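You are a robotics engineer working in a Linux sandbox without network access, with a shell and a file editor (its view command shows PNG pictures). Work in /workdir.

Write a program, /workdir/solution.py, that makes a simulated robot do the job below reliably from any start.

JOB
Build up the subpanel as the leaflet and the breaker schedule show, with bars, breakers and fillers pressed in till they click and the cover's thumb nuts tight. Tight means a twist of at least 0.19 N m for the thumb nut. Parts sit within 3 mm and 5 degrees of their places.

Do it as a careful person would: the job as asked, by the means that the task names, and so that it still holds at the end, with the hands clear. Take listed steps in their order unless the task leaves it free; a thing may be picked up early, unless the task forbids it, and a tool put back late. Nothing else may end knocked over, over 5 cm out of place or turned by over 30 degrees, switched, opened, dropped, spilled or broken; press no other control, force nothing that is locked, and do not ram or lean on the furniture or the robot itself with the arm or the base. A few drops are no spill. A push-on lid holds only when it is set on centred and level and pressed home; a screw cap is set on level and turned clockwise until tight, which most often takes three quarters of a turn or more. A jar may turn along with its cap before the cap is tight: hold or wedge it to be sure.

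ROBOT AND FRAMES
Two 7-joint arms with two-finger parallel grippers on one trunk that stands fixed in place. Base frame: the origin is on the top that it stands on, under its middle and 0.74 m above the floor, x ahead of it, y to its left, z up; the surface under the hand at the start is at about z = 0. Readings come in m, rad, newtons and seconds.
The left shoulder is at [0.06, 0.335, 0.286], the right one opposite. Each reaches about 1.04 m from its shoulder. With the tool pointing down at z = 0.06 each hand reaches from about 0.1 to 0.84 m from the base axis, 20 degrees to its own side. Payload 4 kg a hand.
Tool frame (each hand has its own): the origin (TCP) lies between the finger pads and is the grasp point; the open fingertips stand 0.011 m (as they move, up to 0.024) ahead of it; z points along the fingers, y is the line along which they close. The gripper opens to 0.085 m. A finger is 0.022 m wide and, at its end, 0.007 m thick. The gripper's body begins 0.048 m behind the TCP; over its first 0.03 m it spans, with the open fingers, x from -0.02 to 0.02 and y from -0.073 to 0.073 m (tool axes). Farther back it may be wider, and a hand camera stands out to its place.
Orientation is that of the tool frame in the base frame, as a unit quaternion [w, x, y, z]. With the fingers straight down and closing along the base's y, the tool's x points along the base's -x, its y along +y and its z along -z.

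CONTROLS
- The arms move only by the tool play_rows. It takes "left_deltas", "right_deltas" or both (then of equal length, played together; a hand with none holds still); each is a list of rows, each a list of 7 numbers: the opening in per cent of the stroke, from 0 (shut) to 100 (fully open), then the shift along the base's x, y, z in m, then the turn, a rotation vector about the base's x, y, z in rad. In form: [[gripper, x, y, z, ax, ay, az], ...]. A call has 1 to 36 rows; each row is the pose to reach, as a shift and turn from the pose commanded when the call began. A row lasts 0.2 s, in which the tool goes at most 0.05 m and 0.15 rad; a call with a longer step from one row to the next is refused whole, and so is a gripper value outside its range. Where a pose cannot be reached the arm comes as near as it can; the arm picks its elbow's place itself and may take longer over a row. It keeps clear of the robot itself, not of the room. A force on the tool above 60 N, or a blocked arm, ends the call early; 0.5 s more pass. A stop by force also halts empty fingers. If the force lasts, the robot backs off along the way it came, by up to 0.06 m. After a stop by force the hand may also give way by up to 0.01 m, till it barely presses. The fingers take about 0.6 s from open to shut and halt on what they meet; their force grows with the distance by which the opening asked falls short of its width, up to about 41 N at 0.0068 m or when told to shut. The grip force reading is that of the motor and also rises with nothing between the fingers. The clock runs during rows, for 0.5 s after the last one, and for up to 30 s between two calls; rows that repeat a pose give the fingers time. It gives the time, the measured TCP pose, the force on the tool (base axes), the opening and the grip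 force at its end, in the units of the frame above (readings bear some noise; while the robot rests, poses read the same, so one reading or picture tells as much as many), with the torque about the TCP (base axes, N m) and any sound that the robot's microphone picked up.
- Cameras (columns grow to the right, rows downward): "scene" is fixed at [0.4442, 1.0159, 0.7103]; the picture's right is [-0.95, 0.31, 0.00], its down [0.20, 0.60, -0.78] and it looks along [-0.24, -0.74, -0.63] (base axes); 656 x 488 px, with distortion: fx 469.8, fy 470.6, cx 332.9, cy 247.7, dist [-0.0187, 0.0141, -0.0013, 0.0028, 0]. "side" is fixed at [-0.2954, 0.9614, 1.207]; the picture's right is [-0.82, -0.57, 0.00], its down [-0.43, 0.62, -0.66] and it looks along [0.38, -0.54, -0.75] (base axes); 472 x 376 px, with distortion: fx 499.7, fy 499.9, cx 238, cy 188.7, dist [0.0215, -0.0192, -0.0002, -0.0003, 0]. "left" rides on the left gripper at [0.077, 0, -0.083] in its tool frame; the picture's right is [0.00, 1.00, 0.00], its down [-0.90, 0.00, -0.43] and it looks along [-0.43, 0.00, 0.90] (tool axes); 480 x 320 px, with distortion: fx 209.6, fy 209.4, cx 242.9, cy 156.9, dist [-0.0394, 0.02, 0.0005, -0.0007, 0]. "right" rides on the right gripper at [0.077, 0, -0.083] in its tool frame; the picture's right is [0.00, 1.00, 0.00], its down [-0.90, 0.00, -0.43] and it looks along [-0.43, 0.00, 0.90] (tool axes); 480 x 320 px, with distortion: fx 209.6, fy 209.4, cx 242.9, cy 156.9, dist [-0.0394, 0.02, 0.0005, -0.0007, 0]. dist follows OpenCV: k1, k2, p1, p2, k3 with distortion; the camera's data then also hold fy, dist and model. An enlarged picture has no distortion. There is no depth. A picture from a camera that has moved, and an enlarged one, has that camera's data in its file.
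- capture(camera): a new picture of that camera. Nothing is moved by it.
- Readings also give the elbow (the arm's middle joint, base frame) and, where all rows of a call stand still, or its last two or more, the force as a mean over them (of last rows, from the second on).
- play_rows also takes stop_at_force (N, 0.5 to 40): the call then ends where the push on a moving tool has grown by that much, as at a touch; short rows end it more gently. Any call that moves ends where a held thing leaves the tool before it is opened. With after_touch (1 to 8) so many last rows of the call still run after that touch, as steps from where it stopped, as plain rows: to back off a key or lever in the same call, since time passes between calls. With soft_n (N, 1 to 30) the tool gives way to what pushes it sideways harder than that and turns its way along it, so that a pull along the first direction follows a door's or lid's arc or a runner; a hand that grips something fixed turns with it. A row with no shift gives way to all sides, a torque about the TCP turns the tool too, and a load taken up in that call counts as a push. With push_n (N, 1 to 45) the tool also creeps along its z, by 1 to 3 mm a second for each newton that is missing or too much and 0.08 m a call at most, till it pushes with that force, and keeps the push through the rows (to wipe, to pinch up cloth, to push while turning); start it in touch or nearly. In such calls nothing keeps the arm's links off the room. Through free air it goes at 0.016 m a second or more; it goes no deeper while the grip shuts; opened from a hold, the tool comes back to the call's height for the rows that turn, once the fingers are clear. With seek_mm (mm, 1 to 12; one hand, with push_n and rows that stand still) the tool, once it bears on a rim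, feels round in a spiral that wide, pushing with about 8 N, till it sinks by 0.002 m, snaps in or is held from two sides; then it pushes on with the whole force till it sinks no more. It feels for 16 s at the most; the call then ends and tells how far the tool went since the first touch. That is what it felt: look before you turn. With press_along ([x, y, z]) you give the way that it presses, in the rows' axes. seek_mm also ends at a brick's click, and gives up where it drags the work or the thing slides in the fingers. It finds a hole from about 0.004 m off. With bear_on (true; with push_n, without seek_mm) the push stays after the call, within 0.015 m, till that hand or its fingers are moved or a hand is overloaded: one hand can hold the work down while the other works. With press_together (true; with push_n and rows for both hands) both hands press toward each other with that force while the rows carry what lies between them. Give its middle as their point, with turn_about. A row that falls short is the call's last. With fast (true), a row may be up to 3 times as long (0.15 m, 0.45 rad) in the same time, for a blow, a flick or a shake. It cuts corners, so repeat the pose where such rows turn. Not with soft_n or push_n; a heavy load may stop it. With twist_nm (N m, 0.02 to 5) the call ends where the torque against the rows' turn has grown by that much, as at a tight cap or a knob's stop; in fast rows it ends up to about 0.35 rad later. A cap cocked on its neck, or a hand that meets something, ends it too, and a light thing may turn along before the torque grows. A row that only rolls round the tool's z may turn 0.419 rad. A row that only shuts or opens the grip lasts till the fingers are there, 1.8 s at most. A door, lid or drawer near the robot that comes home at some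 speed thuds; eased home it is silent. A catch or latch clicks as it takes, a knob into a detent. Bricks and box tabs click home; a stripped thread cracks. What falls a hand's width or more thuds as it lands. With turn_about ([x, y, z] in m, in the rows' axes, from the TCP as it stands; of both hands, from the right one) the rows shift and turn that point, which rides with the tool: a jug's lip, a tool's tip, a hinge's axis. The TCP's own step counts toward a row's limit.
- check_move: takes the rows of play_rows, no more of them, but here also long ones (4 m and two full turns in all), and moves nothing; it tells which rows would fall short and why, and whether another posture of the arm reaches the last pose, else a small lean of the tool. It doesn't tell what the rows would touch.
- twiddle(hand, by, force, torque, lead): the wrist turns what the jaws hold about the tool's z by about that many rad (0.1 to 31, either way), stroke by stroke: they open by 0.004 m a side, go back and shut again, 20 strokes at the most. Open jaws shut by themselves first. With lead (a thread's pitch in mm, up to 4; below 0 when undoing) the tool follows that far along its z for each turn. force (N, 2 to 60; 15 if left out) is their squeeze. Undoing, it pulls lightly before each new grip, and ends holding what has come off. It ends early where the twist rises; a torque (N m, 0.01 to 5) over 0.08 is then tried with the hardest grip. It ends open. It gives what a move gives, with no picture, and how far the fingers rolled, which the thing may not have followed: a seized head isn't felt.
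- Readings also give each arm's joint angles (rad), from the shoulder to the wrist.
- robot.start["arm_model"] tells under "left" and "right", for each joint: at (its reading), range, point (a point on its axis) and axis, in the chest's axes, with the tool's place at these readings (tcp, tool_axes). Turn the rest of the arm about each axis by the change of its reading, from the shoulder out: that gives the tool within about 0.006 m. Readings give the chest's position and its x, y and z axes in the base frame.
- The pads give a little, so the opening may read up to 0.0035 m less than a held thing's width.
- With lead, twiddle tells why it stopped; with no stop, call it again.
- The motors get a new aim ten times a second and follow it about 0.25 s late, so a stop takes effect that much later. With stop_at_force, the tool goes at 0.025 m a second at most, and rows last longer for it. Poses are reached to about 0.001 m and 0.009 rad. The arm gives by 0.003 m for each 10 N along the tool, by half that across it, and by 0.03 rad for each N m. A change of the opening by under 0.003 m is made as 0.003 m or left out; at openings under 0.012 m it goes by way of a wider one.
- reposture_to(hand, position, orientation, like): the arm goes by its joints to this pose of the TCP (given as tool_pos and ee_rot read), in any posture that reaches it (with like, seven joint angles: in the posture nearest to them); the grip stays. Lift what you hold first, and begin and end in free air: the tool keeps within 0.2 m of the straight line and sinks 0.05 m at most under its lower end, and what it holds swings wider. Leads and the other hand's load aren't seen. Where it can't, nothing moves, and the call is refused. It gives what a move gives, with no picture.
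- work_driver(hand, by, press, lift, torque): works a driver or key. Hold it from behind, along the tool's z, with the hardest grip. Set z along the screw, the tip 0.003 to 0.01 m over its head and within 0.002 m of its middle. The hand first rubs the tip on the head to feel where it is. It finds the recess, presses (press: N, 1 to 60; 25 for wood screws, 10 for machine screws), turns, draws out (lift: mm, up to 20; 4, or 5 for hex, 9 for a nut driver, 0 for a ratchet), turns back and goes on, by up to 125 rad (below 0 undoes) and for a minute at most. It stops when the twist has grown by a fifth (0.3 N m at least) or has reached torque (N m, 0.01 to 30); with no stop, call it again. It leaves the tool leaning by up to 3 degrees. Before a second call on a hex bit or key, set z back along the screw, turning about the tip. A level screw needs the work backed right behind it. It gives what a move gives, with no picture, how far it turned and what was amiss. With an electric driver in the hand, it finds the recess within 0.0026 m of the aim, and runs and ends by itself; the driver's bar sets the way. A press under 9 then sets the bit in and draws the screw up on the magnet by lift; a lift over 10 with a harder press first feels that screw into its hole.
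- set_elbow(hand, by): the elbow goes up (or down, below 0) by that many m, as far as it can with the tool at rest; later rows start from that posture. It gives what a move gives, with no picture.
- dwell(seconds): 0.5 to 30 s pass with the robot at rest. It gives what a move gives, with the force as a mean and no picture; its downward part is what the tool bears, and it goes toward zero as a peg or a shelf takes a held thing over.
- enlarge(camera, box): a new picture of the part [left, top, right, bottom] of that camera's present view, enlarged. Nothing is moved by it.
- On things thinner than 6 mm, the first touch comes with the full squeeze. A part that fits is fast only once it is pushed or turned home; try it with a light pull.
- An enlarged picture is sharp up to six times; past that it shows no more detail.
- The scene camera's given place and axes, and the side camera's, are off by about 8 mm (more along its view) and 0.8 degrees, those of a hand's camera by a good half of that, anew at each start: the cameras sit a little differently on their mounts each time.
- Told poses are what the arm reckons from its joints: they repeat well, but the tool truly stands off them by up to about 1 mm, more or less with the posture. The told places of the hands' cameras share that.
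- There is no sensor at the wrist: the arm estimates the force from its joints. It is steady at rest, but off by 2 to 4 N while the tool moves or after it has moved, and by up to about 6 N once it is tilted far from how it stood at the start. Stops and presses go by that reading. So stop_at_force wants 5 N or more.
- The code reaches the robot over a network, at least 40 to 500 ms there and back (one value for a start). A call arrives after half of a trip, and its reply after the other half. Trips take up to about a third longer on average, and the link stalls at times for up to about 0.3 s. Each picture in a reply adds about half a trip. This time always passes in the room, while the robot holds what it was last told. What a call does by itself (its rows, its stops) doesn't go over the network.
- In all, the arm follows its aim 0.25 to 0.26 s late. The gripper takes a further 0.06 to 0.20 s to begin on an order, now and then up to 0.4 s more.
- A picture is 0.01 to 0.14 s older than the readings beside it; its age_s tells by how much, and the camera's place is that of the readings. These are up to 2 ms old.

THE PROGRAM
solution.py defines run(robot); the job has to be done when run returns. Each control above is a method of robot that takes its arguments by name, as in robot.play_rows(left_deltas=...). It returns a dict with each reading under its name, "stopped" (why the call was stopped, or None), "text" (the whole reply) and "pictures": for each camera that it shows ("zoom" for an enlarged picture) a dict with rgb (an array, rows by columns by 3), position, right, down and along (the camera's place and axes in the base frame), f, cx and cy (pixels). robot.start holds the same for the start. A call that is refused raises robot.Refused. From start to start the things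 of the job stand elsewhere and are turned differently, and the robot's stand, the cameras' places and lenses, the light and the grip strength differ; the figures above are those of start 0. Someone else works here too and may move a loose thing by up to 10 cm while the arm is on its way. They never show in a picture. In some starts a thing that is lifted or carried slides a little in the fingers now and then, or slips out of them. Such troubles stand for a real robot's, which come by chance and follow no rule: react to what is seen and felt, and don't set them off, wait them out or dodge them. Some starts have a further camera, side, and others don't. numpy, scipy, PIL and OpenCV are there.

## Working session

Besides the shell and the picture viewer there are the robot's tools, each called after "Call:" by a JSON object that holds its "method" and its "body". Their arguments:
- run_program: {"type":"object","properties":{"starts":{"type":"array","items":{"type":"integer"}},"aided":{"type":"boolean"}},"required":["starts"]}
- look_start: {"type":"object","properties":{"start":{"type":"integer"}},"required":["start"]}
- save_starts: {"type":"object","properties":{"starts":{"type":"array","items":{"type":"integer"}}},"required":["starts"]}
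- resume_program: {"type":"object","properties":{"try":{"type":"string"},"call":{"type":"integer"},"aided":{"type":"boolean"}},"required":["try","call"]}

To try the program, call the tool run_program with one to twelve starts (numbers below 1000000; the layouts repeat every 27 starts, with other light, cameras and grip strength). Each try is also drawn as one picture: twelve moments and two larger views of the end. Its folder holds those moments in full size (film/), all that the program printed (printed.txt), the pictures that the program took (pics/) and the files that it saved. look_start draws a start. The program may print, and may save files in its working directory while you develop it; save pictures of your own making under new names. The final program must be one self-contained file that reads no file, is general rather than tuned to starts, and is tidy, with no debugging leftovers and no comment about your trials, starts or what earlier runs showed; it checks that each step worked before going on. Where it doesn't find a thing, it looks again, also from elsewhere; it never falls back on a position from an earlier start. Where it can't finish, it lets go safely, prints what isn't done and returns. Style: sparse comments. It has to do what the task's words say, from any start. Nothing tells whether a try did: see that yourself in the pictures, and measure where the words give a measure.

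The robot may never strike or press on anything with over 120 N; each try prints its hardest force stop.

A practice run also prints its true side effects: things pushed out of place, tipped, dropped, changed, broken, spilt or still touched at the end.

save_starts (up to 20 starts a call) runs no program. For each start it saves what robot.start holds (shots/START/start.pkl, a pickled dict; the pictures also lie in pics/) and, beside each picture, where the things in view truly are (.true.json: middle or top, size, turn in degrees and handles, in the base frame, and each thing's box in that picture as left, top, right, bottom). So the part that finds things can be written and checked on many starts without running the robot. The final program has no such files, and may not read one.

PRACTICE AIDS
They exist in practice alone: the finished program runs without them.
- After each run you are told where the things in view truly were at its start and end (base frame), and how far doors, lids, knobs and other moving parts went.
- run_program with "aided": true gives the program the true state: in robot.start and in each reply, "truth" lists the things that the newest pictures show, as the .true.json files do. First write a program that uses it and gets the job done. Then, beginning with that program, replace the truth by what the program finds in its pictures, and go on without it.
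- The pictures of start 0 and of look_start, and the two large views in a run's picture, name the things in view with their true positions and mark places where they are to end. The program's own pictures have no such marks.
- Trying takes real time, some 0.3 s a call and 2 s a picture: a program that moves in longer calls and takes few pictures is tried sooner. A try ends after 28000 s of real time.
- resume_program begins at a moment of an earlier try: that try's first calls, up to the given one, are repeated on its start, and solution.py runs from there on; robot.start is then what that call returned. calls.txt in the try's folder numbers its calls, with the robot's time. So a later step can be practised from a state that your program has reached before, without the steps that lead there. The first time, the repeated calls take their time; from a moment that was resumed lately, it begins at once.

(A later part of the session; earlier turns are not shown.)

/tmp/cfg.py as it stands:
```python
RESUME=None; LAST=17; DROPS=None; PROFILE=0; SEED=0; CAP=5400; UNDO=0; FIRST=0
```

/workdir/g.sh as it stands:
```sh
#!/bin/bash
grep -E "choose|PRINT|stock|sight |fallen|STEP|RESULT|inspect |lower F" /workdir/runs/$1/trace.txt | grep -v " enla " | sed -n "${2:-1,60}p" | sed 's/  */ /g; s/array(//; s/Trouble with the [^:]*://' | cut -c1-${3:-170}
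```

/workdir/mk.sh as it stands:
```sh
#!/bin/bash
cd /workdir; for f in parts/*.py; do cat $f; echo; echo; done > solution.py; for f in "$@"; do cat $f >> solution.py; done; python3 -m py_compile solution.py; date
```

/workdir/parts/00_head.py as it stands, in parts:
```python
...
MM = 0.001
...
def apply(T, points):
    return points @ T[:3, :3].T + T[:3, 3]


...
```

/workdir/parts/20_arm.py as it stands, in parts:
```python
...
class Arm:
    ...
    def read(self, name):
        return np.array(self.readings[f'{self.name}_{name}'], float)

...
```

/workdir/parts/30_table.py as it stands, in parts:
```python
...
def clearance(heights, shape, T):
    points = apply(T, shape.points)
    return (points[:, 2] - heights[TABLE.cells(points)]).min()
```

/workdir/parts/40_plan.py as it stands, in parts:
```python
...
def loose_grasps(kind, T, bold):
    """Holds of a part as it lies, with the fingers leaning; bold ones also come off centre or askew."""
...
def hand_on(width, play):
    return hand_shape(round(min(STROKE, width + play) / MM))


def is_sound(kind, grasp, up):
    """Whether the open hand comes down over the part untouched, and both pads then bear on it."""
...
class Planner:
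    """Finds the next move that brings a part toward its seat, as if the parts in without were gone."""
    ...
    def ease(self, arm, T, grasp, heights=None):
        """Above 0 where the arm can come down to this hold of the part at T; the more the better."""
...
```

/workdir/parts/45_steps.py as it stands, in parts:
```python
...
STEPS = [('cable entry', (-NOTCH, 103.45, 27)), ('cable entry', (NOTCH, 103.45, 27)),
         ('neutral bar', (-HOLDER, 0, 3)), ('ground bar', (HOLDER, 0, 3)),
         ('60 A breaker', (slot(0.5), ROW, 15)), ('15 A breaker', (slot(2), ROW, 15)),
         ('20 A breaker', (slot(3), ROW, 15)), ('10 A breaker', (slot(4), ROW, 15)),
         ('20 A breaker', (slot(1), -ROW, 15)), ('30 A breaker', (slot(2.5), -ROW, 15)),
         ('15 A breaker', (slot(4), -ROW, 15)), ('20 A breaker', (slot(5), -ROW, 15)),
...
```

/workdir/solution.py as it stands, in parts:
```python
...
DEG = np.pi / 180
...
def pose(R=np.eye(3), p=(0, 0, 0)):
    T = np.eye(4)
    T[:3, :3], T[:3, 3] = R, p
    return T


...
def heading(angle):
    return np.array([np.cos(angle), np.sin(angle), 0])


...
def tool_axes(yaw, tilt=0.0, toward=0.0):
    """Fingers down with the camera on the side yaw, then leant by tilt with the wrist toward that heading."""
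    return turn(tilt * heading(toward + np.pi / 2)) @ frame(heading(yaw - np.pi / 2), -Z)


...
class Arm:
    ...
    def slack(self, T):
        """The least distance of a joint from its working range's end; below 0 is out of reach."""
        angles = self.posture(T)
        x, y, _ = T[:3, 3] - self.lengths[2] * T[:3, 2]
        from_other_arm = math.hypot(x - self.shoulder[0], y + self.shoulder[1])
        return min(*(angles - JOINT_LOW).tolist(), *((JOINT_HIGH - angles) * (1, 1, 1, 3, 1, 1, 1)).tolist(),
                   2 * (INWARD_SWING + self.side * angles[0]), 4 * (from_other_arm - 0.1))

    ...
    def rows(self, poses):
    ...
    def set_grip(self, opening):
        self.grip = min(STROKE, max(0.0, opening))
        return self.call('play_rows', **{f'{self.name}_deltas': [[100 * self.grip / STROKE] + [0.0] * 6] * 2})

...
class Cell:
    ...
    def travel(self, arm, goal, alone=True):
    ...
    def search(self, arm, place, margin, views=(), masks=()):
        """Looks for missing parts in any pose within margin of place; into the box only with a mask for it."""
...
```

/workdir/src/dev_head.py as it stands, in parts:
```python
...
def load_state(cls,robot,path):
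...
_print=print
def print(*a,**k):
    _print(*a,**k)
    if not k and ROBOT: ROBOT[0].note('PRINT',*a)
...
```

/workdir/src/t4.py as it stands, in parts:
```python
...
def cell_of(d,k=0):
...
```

```bash
cd /workdir; grep -l "'drag'" runs/*/trace.txt; for f in $(grep -l "'drag'" runs/*/trace.txt | grep -v 034_start143); do echo == $f; grep -A22 "'drag'" $f | grep "choose\|sight \|drag<bring<" | cut -c1-170 | head -14; done; ./g.sh 026_start35 '$!d' ; grep -A45 "STEP 16" runs/026_start35/trace.txt | grep -v "enla\|chec" | cut -c1-150 | head -30
```

```text
runs/027_start33/trace.txt
runs/027_start70/trace.txt
runs/027_start73/trace.txt
runs/028_start37/trace.txt
runs/028_start76/trace.txt
runs/030_start100/trace.txt
runs/031_start124/trace.txt
runs/031_start129/trace.txt
runs/032_start129/trace.txt
runs/034_start143/trace.txt
== runs/027_start33/trace.txt
    choose ('cable entry', array([0.4 , 0.2 , 0.02]), 'drag', 'left')
    sight cable entry [0. 0. 0. 0. 0. 0.] the cable entry is not where it was true-est [-218.3 -535.2   -2. ] z0.017 tilt 0 yaw 55.0
    choose ('neutral bar', array([ 0.57, -0.18,  0.01]), 'drag', 'right')
    sight neutral bar [0. 0. 0. 0. 0. 0.] the neutral bar is not where it was true-est [-484.4  -32.1    0. ] z0.007 tilt 90 yaw 134.0
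    choose ('neutral bar', array([0.61, 0.13, 0.01]), 'drag', 'left')
    sight neutral bar [0. 0. 0. 0. 0. 0.] the neutral bar is not where it was true-est [-518.6 -346.8   -0. ] z0.007 tilt 90 yaw 134.0
== runs/027_start70/trace.txt
    choose ('neutral bar', array([ 0.11, -0.47,  0.01]), 'drag', 'right')
    sight neutral bar [ 0.2 -0.2 -0.1  0.  -0.  -0.2] score 1.77 true-est [-0.2  0.4  0.4] z0.007 tilt 90 yaw -81.0
150 324s play r drag<bring<install p[ 110.6 -472.4  106.3] F[-1.  1.  1.] w0.0 
153 331s play r drag<bring<install p[ 131.2 -451.6   36.7] F[-5. -3. 10.] w0.0 
    choose ('neutral bar', array([ 0.13, -0.45,  0.01]), 'set down', 'right')
    sight neutral bar [-1.9 -0.9  0.2  0.  -0.   0.5] score 1.65 true-est [-0.6  0.1  0.2] z0.007 tilt 90 yaw -81.0
== runs/027_start73/trace.txt
    choose ('ground bar', array([ 0.39, -0.64,  0.01]), 'drag', 'right')
    sight ground bar [-1.1 -0.5 -0.4 -0.1  0.  -1.3] score 1.54 true-est [ 0.4 -1.7  0.4] z0.007 tilt 90 yaw 6.0
192 426s play r drag<bring<install p[ 396.1 -669.5  107. ] F[ 0. -2.  1.] w0.0 
195 433s play r drag<bring<install p[ 427.2 -670.1   37.8] F[-0. -3. 11.] w0.0 
    choose ('ground bar', array([ 0.42, -0.64,  0.01]), 'pass', 'right')
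    sight ground bar [ 0.9 -1.2  0.1  0.  -0.   0.5] score 1.64 true-est [ 0.5 -1.6  0.3] z0.007 tilt 90 yaw 7.0
== runs/028_start37/trace.txt
    choose ('neutral bar', array([ 0.07, -0.49,  0.01]), 'drag', 'right')
    sight neutral bar [ 0.8  0.8 -0.   0.  -0.   0.3] score 1.81 true-est [0.9 0.2 0.3] z0.007 tilt 90 yaw -172.0
    choose ('neutral bar', array([ 0.04, -0.48,  0.01]), 'pass', 'right')
    sight neutral bar [ 0.  -0.4  0.1 -0.1 -0.  -0. ] score 1.72 true-est [0.9 0.6 0.2] z0.007 tilt 90 yaw -172.0
== runs/028_start76/trace.txt
    choose ('ground bar', array([ 0.14, -0.33,  0.01]), 'drag', 'left')
    sight ground bar [-1.4 -3.2  0.2 -0.  -0.   0.6] score 1.56 true-est [ 1.   1.6 -0.1] z0.007 tilt 90 yaw 2.0
    choose ('ground bar', array([ 0.15, -0.3 ,  0.01]), 'pass', 'right')
    sight ground bar [ 3.   3.3 -0.2  0.1 -0.  -0.7] score 1.59 true-est [ 0.2 -1.6  0.2] z0.007 tilt 90 yaw 2.0
== runs/030_start100/trace.txt
    choose ('ground bar', array([ 0.39, -0.64,  0.01]), 'drag', 'right')
    sight ground bar [0. 0. 0. 0. 0. 0.] the ground bar is not where it was true-est [0.2 1.2 0.1] z0.007 tilt 90 yaw 9.0
== runs/031_start124/trace.txt
    choose ('neutral bar', array([ 0.11, -0.47,  0.01]), 'drag', 'right')
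    sight neutral bar [ 0.1 -0.2 -0.2  0.1 -0.1 -0.2] score 1.75 true-est [ 0.6 -0.1  0.5] z0.007 tilt 90 yaw -81.0
206 466s play r drag<bring<install p[ 141.1 -463.3  108.4] F[ 1. -3. -2.] w0.0 
209 473s play r drag<bring<install p[ 160.6 -442.5   39.9] F[-3. -6. 11.] w0.0 
    choose ('neutral bar', array([ 0.13, -0.45,  0.01]), 'set down', 'right')
    sight neutral bar [-1.3 -0.4  0.1 -0.  -0.1  0.2] score 1.65 true-est [-0.3  0.1  0.5] z0.007 tilt 90 yaw -81.0
== runs/031_start129/trace.txt
    choose ('cable entry', array([ 0.14, -0.55,  0.02]), 'drag', 'right')
    sight cable entry [-0.4 -0.6 -0.1  0.1 -0.  -1.7] score 1.88 true-est [1.  0.2 0.8] z0.017 tilt 0 yaw -136.0
138 332s play r drag<bring<install p[ 142.7 -546.6  126.7] F[-0.  1.  1.] w0.0 
141 340s play r drag<bring<install p[ 128.9 -522.5   57.5] F[ 1. -1. 10.] w0.0 
    choose ('cable entry', array([ 0.13, -0.52,  0.02]), 'set down', 'right')
    sight cable entry [ 2.1 -2.6 -0.1 -0.  -0.1  0.4] score 1.85 true-est [ 0.9 -0.2  0.9] z0.017 tilt 0 yaw -136.0
    choose ('cable entry', array([ 0.39, -0.51,  0.02]), 'drag', 'right')
    sight cable entry [0. 0. 0. 0. 0. 0.] the cable entry is not where it was true-est [-113.  -124.     1.1] z0.018 tilt 108 yaw 31.0
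    choose ('cable entry', array([0.27, 0.01, 0.01]), 'drag', 'left')
    sight cable entry [0. 0. 0. 0. 0. 0.] the cable entry is not where it was true-est [ 106.4 -490.8   37.4] z0.044 tilt 0 yaw 90.0
== runs/032_start129/trace.txt
    choose ('cable entry', array([ 0.14, -0.55,  0.02]), 'drag', 'right')
    sight cable entry [ 0.  -0.7 -0.2  0.1 -0.  -1.3] score 1.87 true-est [0.7 0.2 0.6] z0.017 tilt 0 yaw -136.0
144 330s play r drag<bring<install p[ 143.9 -547.   126.9] F[-0.  0.  1.] w0.0 
147 336s play r drag<bring<install p[ 127.2 -523.1   59.1] F[-2. -3. 15.] w0.0 
    choose ('cable entry', array([ 0.16, -0.1 ,  0.02]), 'seat', 'right')
    sight cable entry [-0.4 -0.2 -0.2 -0.   0.1  4.7] score 1.79 true-est [0.8 0.9 0.3] z0.017 tilt 0 yaw -87.0
    STEP 16 thumb nut
777 1949s play l travel<view_from<look p[ 319.4 -250.4  276.2] F[ 1. -0. -1.] w36.1 
778 1951s play l set_grip<view_from<look p[ 319.7 -250.1  276.3] F[ 1. -0. -0.] w85.1 
    choose ('thumb nut', array([ 0.3 , -0.52,  0.01]), 'seat', 'right')
780 1959s play l travel<park<travel p[124.  684.6 300.2] F[ 0. -1. -1.] w85.1 
781 1963s play r travel<reach<pick p[ 295.3 -514.2  128.7] F[ 0. -1. -3.] w34.6 
    sight thumb nut [ 0.6  0.3 -0.2  0.   0.  -0. ] score 1.79 true-est [ 23.4 356.   63.7] z0.071 tilt 0 yaw 135.0
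784 1965s play r pick<bring<install p[ 296.7 -515.4   98.2] F[ 1. -1. -3.] w34.6 
785 1969s play r feel<pick<bring p[ 296.2 -515.2   28.6] F[-1. -1. -1.] w34.6 
786 1971s play r set_grip<close<pick p[ 296.4 -515.3   28.7] F[-1. -1. -1.] w25.8 
787 1973s play r rise<pick<bring p[ 296.4 -516.1  129. ] F[ 1. -1. -3.] w25.8 
788 1976s play r travel<reach<lower p[ 319.2 -401.   137.4] F[-0. -2. -1.] w25.8 
    load moved [-0.5  0.3 -0.4  0.   0.2 -0. ] True true-est [  1.2 242.4 -45.5] z0.071 tilt 0 yaw 135.0
    box moved [-0.1  0.2 -0.2 -0.  -0.  -0.1] support 0.70
792 1980s play r lower<seat<bring p[ 319.7 -401.1  137.8] F[ 0. -1. -2.] w25.8 
793 1983s play r feel<lower<seat p[ 319.5 -400.9   99. ] F[ 0. -1. -3.] w25.5 
794 1985s play r feel<lower<seat p[ 319.5 -400.9   99. ] F[-0. -0. -1.] w25.5 {'stopped': "stopped in row 4 (right hand): the force on the tool change
    lower True gap 6.6
795 2050s twid r screw_on<seat<bring p[ 320.  -401.1   97.3] F[-1. -2. -3.] w39.1 {'fingers rolled': 17.279, 'strokes': 6}
796 2110s twid r screw_on<seat<bring p[ 320.  -401.4   96.1] F[-0. -1. -1.] w36.1 {'fingers rolled': 12.566, 'strokes': 5}
797 2163s twid r screw_on<seat<bring p[ 320.7 -401.    94.4] F[-0. -1. -1.] w36.1 {'stopped': 'the twist at the wrist rose to the torque asked for', '
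798 2165s play r rise<seat<bring p[ 320.4 -401.3  194.4] F[ 2. -1. -3.] w36.1 
799 2167s play r travel<park p[ 320.3 -400.8  240.1] F[ 2. -1. -4.] w36.1 
800 2174s repo r reposture<travel<park p[ 122.1 -684.2  300.2] F[ 1. -1. -3.] w36.1 
801 2175s play r travel<park p[ 123.  -684.7  300.1] F[ 1. -1. -2.] w36.1 
    PRINT The subpanel is built up.
    cpu 117
    real 1380 1267sed: -e expression #1, char 4: extra characters after command
```

```bash
cd /workdir; cat > src/exp1.py <<'E'
import re
def run(robot):
    c,robot=load_state(Builder,robot,'/workdir/runs/034_start143/state_16.pkl')
    L,R=c.arms; post=np.array([0.06,-0.335,0])
    def probe(arm,hd,lean,toward,cam,z,op):
        Rm=tool_axes(toward+cam,lean,toward); rs=np.linspace(0.135,0.055,33)
        arm.grip=op
        poses=[pose(Rm,post+0.15*heading(hd)+0.25*Z),pose(Rm,post+0.15*heading(hd)+z*Z)]+[pose(Rm,post+r*heading(hd)+z*Z) for r in rs]
        t=robot.check_move(**{arm.name+'_deltas':arm.rows(poses)})['text']
        m=re.search(r'row (\d+)[^\n]{0,120}',t)
        k=int(m.group(1)) if m else 99
        sl=[round(arm.slack(P),2) for P in poses[2::10]]
        _print(arm.name[0],'hd %d lean %d toward %d cam %d z %d op %d ->'%(hd/DEG,lean/DEG,toward/DEG,cam/DEG,z*1000,op*1000),'%.1f'%(rs[k-3]*1000) if 3<=k<36 else k,sl,m.group(0)[:70] if m else '')
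    hd=42*DEG
    for op in (0.0346,0.0):
      for lean,cam in ((20,0),(35,0),(45,0),(45,180),(35,90)):
        L.grip=op
        c.travel(L,pose(tool_axes(hd+cam*DEG,lean*DEG,hd),post+0.15*heading(hd)+0.25*Z)); L.set_grip(op)
        for z in (0.025,0.13,0.2): probe(L,hd,lean*DEG,hd,cam*DEG,z,op)
    op=0.0346
    for lean,tw,cam in ((35,42,0),(45,42,0),(45,42,180),(55,42,180),(45,75,0),(45,75,180),(45,10,0)):
        R.grip=op
        c.travel(R,pose(tool_axes((tw+cam)*DEG,lean*DEG,tw*DEG),post+0.15*heading(hd)+0.25*Z)); R.set_grip(op)
        for z in (0.025,0.13,0.2): probe(R,hd,lean*DEG,tw*DEG,cam*DEG,z,op)
E
echo "CAP=900" > /tmp/cfg.py; ./mk.sh src/dev_head.py /tmp/cfg.py; echo "_print=print" >> solution.py; cat src/exp1.py >> solution.py
```

```text
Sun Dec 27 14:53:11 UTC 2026
```

Call:
{"method": "resume_program", "body": {"try": "034_start143", "call": 893, "aided": true}}

```text
start 143: the program crashed; ended at 2279 s after 1 calls; force stops 0; side effects: none; picture: runs/035_start143/film.png
truly, at the start (base frame, m): cable entry middle [0.18, -0.208, 0.017], turned 63.0 degrees; cable entry middle [0.243, -0.016, 0.017], turned 115.0 degrees; subpanel cover middle [0.399, 0.056, 0.016], turned 94.0 degrees; double breaker middle [0.276, -0.722, 0.025], turned 168.0 degrees; single breaker middle [0.501, -0.294, 0.012], turned -163.0 degrees; single breaker middle [0.308, -0.461, 0.012], turned 118.0 degrees; single breaker middle [0.132, -0.583, 0.012], turned 76.0 degrees; single breaker middle [0.299, -0.591, 0.012], turned 23.0 degrees; double breaker middle [0.096, -0.467, 0.025], turned -164.0 degrees; single breaker middle [0.494, -0.635, 0.012], turned 176.0 degrees; single breaker middle [0.454, -0.498, 0.012], turned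 59.0 degrees; neutral bar middle [0.075, -0.091, 0.007], turned 91.0 degrees; ground bar middle [0.217, -0.568, 0.007], turned 2.0 degrees; filler plate middle [0.421, -0.75, 0.012], turned 28.0 degrees; thumb nut middle [0.122, -0.278, 0.008], turned -100.0 degrees; filler plate middle [0.408, -0.657, 0.012], turned 168.0 degrees
truly, at the end (base frame, m): cable entry middle [0.423, -0.23, 0.044], turned -90.0 degrees; cable entry middle [0.424, -0.33, 0.044], turned -90.0 degrees; subpanel cover middle [0.32, -0.28, 0.077], turned -91.0 degrees; double breaker middle [0.359, -0.229, 0.051], turned -90.0 degrees; single breaker middle [0.359, -0.267, 0.051], turned -90.0 degrees; single breaker middle [0.359, -0.293, 0.051], turned -90.0 degrees; single breaker middle [0.359, -0.318, 0.051], turned -90.0 degrees; single breaker middle [0.281, -0.344, 0.051], turned 90.0 degrees; double breaker middle [0.281, -0.28, 0.051], turned 90.0 degrees; single breaker middle [0.281, -0.318, 0.051], turned -90.0 degrees; single breaker middle [0.281, -0.242, 0.051], turned 90.0 degrees; neutral bar middle [0.32, -0.182, 0.015], turned 90.0 degrees; ground bar middle [0.32, -0.378, 0.015], turned -90.0 degrees; filler plate middle [0.282, -0.216, 0.07], turned -90.0 degrees; thumb nut middle [0.123, -0.291, 0.008], turned -104.0 degrees; filler plate middle [0.359, -0.344, 0.07], turned -90.0 degrees
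Traceback (most recent call last):
  File "solution.py", line 2262, in run
    c.travel(L,pose(tool_axes(hd+cam*DEG,lean*DEG,hd),post+0.15*heading(hd)+0.25*Z)); L.set_grip(op)
    ~~~~~~~~^^^^^^^^^^^^^^^^^^^^^^^^^^^^^^^^^^^^^^^^^^^^^^^^^^^^^^^^^^^^^^^^^^^^^^^^
  File "solution.py", line 1577, in travel
    self.park(self.other(arm))
    ~~~~~~~~~^^^^^^^^^^^^^^^^^
  File "solution.py", line 1595, in park
    self.travel(arm, min(poses, key=lambda T: abs(arm.posture(T)[6] - roll)), alone=False)
    ~~~~~~~~~~~^^^^^^^^^^^^^^^^^^^^^^^^^^^^^^^^^^^^^^^^^^^^^^^^^^^^^^^^^^^^^^^^^^^^^^^^^^^
  File "solution.py", line 1583, in travel
    self.move(arm, path)
    ~~~~~~~~~^^^^^^^^^^^
  File "solution.py", line 1545, in move
    reply = arm.follow(path, pace, **options)
  File "solution.py", line 900, in follow
    reply = self.call('play_rows', **{f'{self.name}_deltas': self.rows(poses[first:first + 36])}, **options)
  File "solution.py", line 857, in call
    reply = getattr(self.robot, control)(**options)
  File "solution.py", line 2157, in f
    print(line,extra or '',file=s.trace); return r
    ~~~~~^^^^^^^^^^^^^^^^^^^^^^^^^^^^^^^
  File "solution.py", line 2240, in print
    _print(*a,**k)
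    ~~~~~~^^^^^^^^
  File "solution.py", line 2240, in print
    _print(*a,**k)
    ~~~~~~^^^^^^^^
  File "solution.py", line 2240, in print
    _print(*a,**k)
    ~~~~~~^^^^^^^^
RecursionError: maximum recursion depth exceeded
```

```bash
cd /workdir; echo "CAP=900" > /tmp/cfg.py; ./mk.sh src/dev_head.py /tmp/cfg.py src/exp1.py
```

```text
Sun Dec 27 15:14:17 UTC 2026
```

Call:
{"method": "resume_program", "body": {"try": "034_start143", "call": 893, "aided": true}}

```text
start 143: the program ran to its end; ended at 2417 s after 96 calls; force stops 0; side effects: none; picture: runs/036_start143/film.png
truly, at the start (base frame, m): cable entry middle [0.18, -0.208, 0.017], turned 63.0 degrees; cable entry middle [0.243, -0.016, 0.017], turned 115.0 degrees; subpanel cover middle [0.399, 0.056, 0.016], turned 94.0 degrees; double breaker middle [0.276, -0.722, 0.025], turned 168.0 degrees; single breaker middle [0.501, -0.294, 0.012], turned -163.0 degrees; single breaker middle [0.308, -0.461, 0.012], turned 118.0 degrees; single breaker middle [0.132, -0.583, 0.012], turned 76.0 degrees; single breaker middle [0.299, -0.591, 0.012], turned 23.0 degrees; double breaker middle [0.096, -0.467, 0.025], turned -164.0 degrees; single breaker middle [0.494, -0.635, 0.012], turned 176.0 degrees; single breaker middle [0.454, -0.498, 0.012], turned 59.0 degrees; neutral bar middle [0.075, -0.091, 0.007], turned 91.0 degrees; ground bar middle [0.217, -0.568, 0.007], turned 2.0 degrees; filler plate middle [0.421, -0.75, 0.012], turned 28.0 degrees; thumb nut middle [0.122, -0.278, 0.008], turned -100.0 degrees; filler plate middle [0.408, -0.657, 0.012], turned 168.0 degrees
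truly, at the end (base frame, m): cable entry middle [0.423, -0.23, 0.044], turned -90.0 degrees; cable entry middle [0.424, -0.33, 0.044], turned -90.0 degrees; subpanel cover middle [0.32, -0.28, 0.077], turned -91.0 degrees; double breaker middle [0.359, -0.229, 0.051], turned -90.0 degrees; single breaker middle [0.359, -0.267, 0.051], turned -90.0 degrees; single breaker middle [0.359, -0.293, 0.051], turned -90.0 degrees; single breaker middle [0.359, -0.318, 0.051], turned -90.0 degrees; single breaker middle [0.281, -0.344, 0.051], turned 90.0 degrees; double breaker middle [0.281, -0.28, 0.051], turned 90.0 degrees; single breaker middle [0.281, -0.318, 0.051], turned -90.0 degrees; single breaker middle [0.281, -0.242, 0.051], turned 90.0 degrees; filler plate middle [0.282, -0.216, 0.07], turned -90.0 degrees; thumb nut middle [0.123, -0.291, 0.008], turned -104.0 degrees; filler plate middle [0.359, -0.344, 0.07], turned -90.0 degrees; thumb nut middle [0.32, -0.159, 0.071], turned -60.0 degrees; pipe stub middle [0.265, 0.765, 0.044], turned -90.0 degrees
5, 0.67, 0.43] row 27, 28, 29, 30, 31, 32, 33, 34, 35 (row 27: the arm would meet the
r hd 42 lean 45 toward 42 cam 0 z 200 op 34 -> 75.0 [0.57, 0.6, 0.63, 0.65] row 27, 28, 29, 30, 31, 32, 33, 34, 35 (row 27: the arm would meet the
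r hd 42 lean 45 toward 42 cam 180 z 25 op 34 -> 60.0 [-0.24, -0.24, -0.24, -0.24] row 33, 34, 35 (row 33: the arm would meet the robot's body; short by 
r hd 42 lean 45 toward 42 cam 180 z 130 op 34 -> 75.0 [-0.24, -0.24, -0.24, -0.24] row 27, 28, 29, 30, 31, 32, 33, 34, 35 (row 27: the arm would meet the
r hd 42 lean 45 toward 42 cam 180 z 200 op 34 -> 75.0 [-0.24, -0.24, -0.24, -0.23] row 27, 28, 29, 30, 31, 32, 33, 34, 35 (row 27: the arm would meet the
r hd 42 lean 55 toward 42 cam 180 z 25 op 34 -> 60.0 [-0.24, -0.24, -0.24, -0.24] row 33, 34, 35 (row 33: the arm would meet the robot's body; short by 
r hd 42 lean 55 toward 42 cam 180 z 130 op 34 -> 77.5 [-0.24, -0.24, -0.24, -0.24] row 26, 27, 28, 29, 30, 31, 32, 33, 34, 35 (row 26: the arm would meet
r hd 42 lean 55 toward 42 cam 180 z 200 op 34 -> 77.5 [-0.24, -0.24, -0.24, -0.24] row 26, 27, 28, 29, 30, 31, 32, 33, 34, 35 (row 26: the arm would meet
r hd 42 lean 45 toward 75 cam 0 z 25 op 34 -> 70.0 [0.73, 0.73, 0.53, 0.31] row 29, 30, 31, 32, 33, 34, 35 (row 29: the arm would meet the robot's
r hd 42 lean 45 toward 75 cam 0 z 130 op 34 -> 87.5 [0.84, 0.78, 0.56, 0.35] row 22, 23, 24, 25, 26, 27, 28, 29, 30, 31, 32, 33, 34, 35 (row 22: th
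r hd 42 lean 45 toward 75 cam 0 z 200 op 34 -> 87.5 [0.6, 0.63, 0.65, 0.58] row 22, 23, 24, 25, 26, 27, 28, 29, 30, 31, 32, 33, 34, 35 (row 22: th
r hd 42 lean 45 toward 75 cam 180 z 25 op 34 -> 72.5 [-0.23, -0.23, -0.21, -0.2] row 28, 29, 30, 31, 32, 33, 34, 35 (row 28: the arm would meet the rob
r hd 42 lean 45 toward 75 cam 180 z 130 op 34 -> 87.5 [-0.15, -0.17, -0.19, -0.21] row 22, 23, 24, 25, 26, 27, 28, 29, 30, 31, 32, 33, 34, 35 (row 22: th
r hd 42 lean 45 toward 75 cam 180 z 200 op 34 -> 87.5 [-0.11, -0.13, -0.15, -0.18] row 22, 23, 24, 25, 26, 27, 28, 29, 30, 31, 32, 33, 34, 35 (row 22: th
r hd 42 lean 45 toward 10 cam 0 z 25 op 34 -> 72.5 [0.73, 0.73, 0.56, 0.34] row 28, 29, 30, 31, 32, 33, 34, 35 (row 28: the arm would meet the rob
r hd 42 lean 45 toward 10 cam 0 z 130 op 34 -> 87.5 [0.83, 0.81, 0.59, 0.38] row 22, 23, 24, 25, 26, 27, 28, 29, 30, 31, 32, 33, 34, 35 (row 22: th
r hd 42 lean 45 toward 10 cam 0 z 200 op 34 -> 87.5 [0.59, 0.62, 0.65, 0.61] row 22, 23, 24, 25, 26, 27, 28, 29, 30, 31, 32, 33, 34, 35 (row 22: th
```

```bash
cd /workdir; sed 's/row [0-9, ]*(/(/' runs/036_start143/printed.txt | cut -c1-130
```

```text
l hd 42 lean 20 toward 42 cam 0 z 25 op 34 -> 75.0 [0.55, 0.45, 0.35, 0.25] (row 27: the arm would meet the
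l hd 42 lean 20 toward 42 cam 0 z 130 op 34 -> 80.0 [0.55, 0.45, 0.35, 0.25] (row 25: the arm would 
l hd 42 lean 20 toward 42 cam 0 z 200 op 34 -> 87.5 [0.55, 0.45, 0.35, 0.25] (row 22: th
l hd 42 lean 35 toward 42 cam 0 z 25 op 34 -> 60.0 [0.68, 0.67, 0.64, 0.54] (row 33: the arm would meet the robot's body; short by
l hd 42 lean 35 toward 42 cam 0 z 130 op 34 -> 75.0 [0.84, 0.74, 0.64, 0.54] (row 27: the arm would meet the
l hd 42 lean 35 toward 42 cam 0 z 200 op 34 -> 75.0 [0.84, 0.74, 0.64, 0.54] (row 27: the arm would meet the
l hd 42 lean 45 toward 42 cam 0 z 25 op 34 -> 60.0 [0.62, 0.61, 0.6, 0.59] (row 33: the arm would meet the robot's body; short by 
l hd 42 lean 45 toward 42 cam 0 z 130 op 34 -> 77.5 [0.82, 0.81, 0.8, 0.7] (row 26: the arm would meet
l hd 42 lean 45 toward 42 cam 0 z 200 op 34 -> 77.5 [0.94, 0.9, 0.8, 0.7] (row 26: the arm would meet
l hd 42 lean 45 toward 42 cam 180 z 25 op 34 -> 60.0 [0.47, 0.49, 0.53, 0.56] (row 33: the arm would meet the robot's body; short 
l hd 42 lean 45 toward 42 cam 180 z 130 op 34 -> 77.5 [0.72, 0.76, 0.79, 0.7] (row 26: the arm would meet
l hd 42 lean 45 toward 42 cam 180 z 200 op 34 -> 77.5 [0.9, 0.9, 0.8, 0.7] (row 26: the arm would meet
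l hd 42 lean 35 toward 42 cam 90 z 25 op 34 -> 87.5 [0.34, 0.3, 0.25, 0.19] (row 22: th
l hd 42 lean 35 toward 42 cam 90 z 130 op 34 -> 90.0 [0.08, 0.04, -0.01, -0.06] (row 21
l hd 42 lean 35 toward 42 cam 90 z 200 op 34 -> 90.0 [-0.07, -0.12, -0.17, -0.22] (row 21
l hd 42 lean 20 toward 42 cam 0 z 25 op 0 -> 77.5 [0.55, 0.45, 0.35, 0.25] (row 26: the arm would meet
l hd 42 lean 20 toward 42 cam 0 z 130 op 0 -> 80.0 [0.55, 0.45, 0.35, 0.25] (row 25: the arm would 
l hd 42 lean 20 toward 42 cam 0 z 200 op 0 -> 87.5 [0.55, 0.45, 0.35, 0.25] (row 22: th
l hd 42 lean 35 toward 42 cam 0 z 25 op 0 -> 62.5 [0.68, 0.67, 0.64, 0.54] (row 32: the arm would meet the robot's body; short
l hd 42 lean 35 toward 42 cam 0 z 130 op 0 -> 77.5 [0.84, 0.74, 0.64, 0.54] (row 26: the arm would meet
l hd 42 lean 35 toward 42 cam 0 z 200 op 0 -> 77.5 [0.84, 0.74, 0.64, 0.54] (row 26: the arm would meet
l hd 42 lean 45 toward 42 cam 0 z 25 op 0 -> 62.5 [0.62, 0.61, 0.6, 0.59] (row 32: the arm would meet the robot's body; short
l hd 42 lean 45 toward 42 cam 0 z 130 op 0 -> 80.0 [0.82, 0.81, 0.8, 0.7] (row 25: the arm would 
l hd 42 lean 45 toward 42 cam 0 z 200 op 0 -> 80.0 [0.94, 0.9, 0.8, 0.7] (row 25: the arm would 
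l hd 42 lean 45 toward 42 cam 180 z 25 op 0 -> 62.5 [0.47, 0.49, 0.53, 0.56] (row 32: the arm would meet the robot's body; short
l hd 42 lean 45 toward 42 cam 180 z 130 op 0 -> 80.0 [0.72, 0.76, 0.79, 0.7] (row 25: the arm would 
l hd 42 lean 45 toward 42 cam 180 z 200 op 0 -> 80.0 [0.9, 0.9, 0.8, 0.7] (row 25: the arm would 
l hd 42 lean 35 toward 42 cam 90 z 25 op 0 -> 70.0 [0.34, 0.3, 0.25, 0.19] (row 29: the arm would meet the robot's
l hd 42 lean 35 toward 42 cam 90 z 130 op 0 -> 75.0 [0.08, 0.04, -0.01, -0.06] (row 27: the arm would meet the
l hd 42 lean 35 toward 42 cam 90 z 200 op 0 -> 80.0 [-0.07, -0.12, -0.17, -0.22] (row 25: the arm would 
r hd 42 lean 35 toward 42 cam 0 z 25 op 34 -> 60.0 [0.69, 0.45, 0.21, -0.03] (row 33: the arm would meet the robot's body; short b
r hd 42 lean 35 toward 42 cam 0 z 130 op 34 -> 72.5 [0.83, 0.6, 0.38, 0.16] (row 28: the arm would meet the rob
r hd 42 lean 35 toward 42 cam 0 z 200 op 34 -> 72.5 [0.67, 0.69, 0.68, 0.48] (row 28: the arm would meet the rob
r hd 42 lean 45 toward 42 cam 0 z 25 op 34 -> 60.0 [0.73, 0.73, 0.63, 0.4] (row 33: the arm would meet the robot's body; short by 
r hd 42 lean 45 toward 42 cam 0 z 130 op 34 -> 75.0 [0.8, 0.85, 0.67, 0.43] (row 27: the arm would meet the
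r hd 42 lean 45 toward 42 cam 0 z 200 op 34 -> 75.0 [0.57, 0.6, 0.63, 0.65] (row 27: the arm would meet the
r hd 42 lean 45 toward 42 cam 180 z 25 op 34 -> 60.0 [-0.24, -0.24, -0.24, -0.24] (row 33: the arm would meet the robot's body; sh
r hd 42 lean 45 toward 42 cam 180 z 130 op 34 -> 75.0 [-0.24, -0.24, -0.24, -0.24] (row 27: the arm would meet the
r hd 42 lean 45 toward 42 cam 180 z 200 op 34 -> 75.0 [-0.24, -0.24, -0.24, -0.23] (row 27: the arm would meet the
r hd 42 lean 55 toward 42 cam 180 z 25 op 34 -> 60.0 [-0.24, -0.24, -0.24, -0.24] (row 33: the arm would meet the robot's body; sh
r hd 42 lean 55 toward 42 cam 180 z 130 op 34 -> 77.5 [-0.24, -0.24, -0.24, -0.24] (row 26: the arm would meet
r hd 42 lean 55 toward 42 cam 180 z 200 op 34 -> 77.5 [-0.24, -0.24, -0.24, -0.24] (row 26: the arm would meet
r hd 42 lean 45 toward 75 cam 0 z 25 op 34 -> 70.0 [0.73, 0.73, 0.53, 0.31] (row 29: the arm would meet the robot's
r hd 42 lean 45 toward 75 cam 0 z 130 op 34 -> 87.5 [0.84, 0.78, 0.56, 0.35] (row 22: th
r hd 42 lean 45 toward 75 cam 0 z 200 op 34 -> 87.5 [0.6, 0.63, 0.65, 0.58] (row 22: th
r hd 42 lean 45 toward 75 cam 180 z 25 op 34 -> 72.5 [-0.23, -0.23, -0.21, -0.2] (row 28: the arm would meet the rob
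r hd 42 lean 45 toward 75 cam 180 z 130 op 34 -> 87.5 [-0.15, -0.17, -0.19, -0.21] (row 22: th
r hd 42 lean 45 toward 75 cam 180 z 200 op 34 -> 87.5 [-0.11, -0.13, -0.15, -0.18] (row 22: th
r hd 42 lean 45 toward 10 cam 0 z 25 op 34 -> 72.5 [0.73, 0.73, 0.56, 0.34] (row 28: the arm would meet the rob
r hd 42 lean 45 toward 10 cam 0 z 130 op 34 -> 87.5 [0.83, 0.81, 0.59, 0.38] (row 22: th
r hd 42 lean 45 toward 10 cam 0 z 200 op 34 -> 87.5 [0.59, 0.62, 0.65, 0.61] (row 22: th
```

```bash
cd /workdir; cat > src/t31.py <<'E'
import sys; args=sys.argv[1:]; sys.argv=sys.argv[:1]; __name__='x'
exec(open('/workdir/src/t4.py').read())
c=cell_of('runs/034_start143',15); part=[p for p in c.table.parts if p.kind=='nut'][0]; print(part.centre)
P=Planner(c,part,pose(p=np.array(STEPS[15][1])*MM)); T=part.pose; post=np.array([0.06,-0.335])
for g in loose_grasps('nut',T,False):
    tool=T@g.tool; hand=hand_on(g.width,g.play); pts=apply(tool,hand.points); r=np.linalg.norm(pts[:,:2]-post,axis=1).min()
    sl=[round(a.slack(tool),2) for a in c.arms]
    if r>0.058 and max(sl)>0.1: print('lean %.0f toward %.0f cam %s'%(np.degrees(np.arccos(-tool[2,2])),np.degrees(np.arctan2(-tool[1,2],-tool[0,2])),'low' if tool[2,0]<0 else 'high'),'r %.0f'%(r*1000),'slack',sl,'clear %.1f'%(clearance(P.heights,hand,tool)*1000),'sound',is_sound('nut',g,T[2,:3]),[round(P.ease(a,T,g),2) for a in c.arms])
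E
OMP_NUM_THREADS=1 python3 src/t31.py
```

```text
[ 0.12 -0.28  0.01]
lean 35 toward 90 cam high r 60 slack [0.59, -0.18] clear -348.8 sound True [0, 0]
lean 45 toward 90 cam low r 61 slack [-0.19, 0.53] clear -346.5 sound True [0, 0]
lean 45 toward 90 cam high r 61 slack [0.3, -0.21] clear -346.5 sound True [0, 0]
lean 55 toward 90 cam low r 61 slack [-0.24, 0.61] clear -344.5 sound True [0, 0]
lean 20 toward -0 cam low r 60 slack [0.32, -0.52] clear -351.7 sound True [0, 0]
lean 35 toward -0 cam high r 61 slack [0.42, -0.2] clear -346.7 sound True [0, 0]
lean 35 toward -0 cam low r 61 slack [0.42, 0.17] clear -346.7 sound True [0, 0]
lean 45 toward -0 cam high r 62 slack [0.32, -0.22] clear -343.9 sound True [0, 0]
lean 45 toward -0 cam low r 62 slack [0.32, 0.6] clear -343.9 sound True [0, 0]
lean 55 toward -0 cam high r 63 slack [0.19, -0.23] clear -36.8 sound True [0, 0]
lean 55 toward -0 cam low r 63 slack [0.19, 0.61] clear -85.6 sound True [0, 0]
lean 20 toward 30 cam low r 67 slack [0.37, -0.42] clear 3.7 sound True [np.float64(0.57), 0]
lean 35 toward 30 cam high r 64 slack [0.61, -0.24] clear -0.3 sound True [0, 0]
lean 35 toward 30 cam low r 70 slack [0.61, 0.29] clear -21.4 sound True [0, 0]
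lean 45 toward 30 cam high r 71 slack [0.55, -0.24] clear -17.8 sound True [0, 0]
lean 45 toward 30 cam low r 71 slack [0.55, 0.73] clear -49.4 sound True [0, 0]
lean 55 toward 30 cam high r 72 slack [0.44, -0.24] clear -36.8 sound True [0, 0]
lean 55 toward 30 cam low r 72 slack [0.46, 0.61] clear -76.3 sound True [0, 0]
lean 20 toward 60 cam low r 65 slack [0.36, -0.44] clear 3.7 sound True [np.float64(0.56), 0]
lean 35 toward 60 cam high r 63 slack [0.66, -0.23] clear -206.5 sound True [0, 0]
lean 35 toward 60 cam low r 68 slack [0.66, 0.27] clear -1.8 sound True [0, 0]
lean 45 toward 60 cam high r 69 slack [0.26, -0.24] clear -5.4 sound True [0, 0]
lean 45 toward 60 cam low r 69 slack [0.68, 0.71] clear -33.3 sound True [0, 0]
lean 55 toward 60 cam low r 70 slack [0.0, 0.61] clear -60.2 sound True [0, 0]
```

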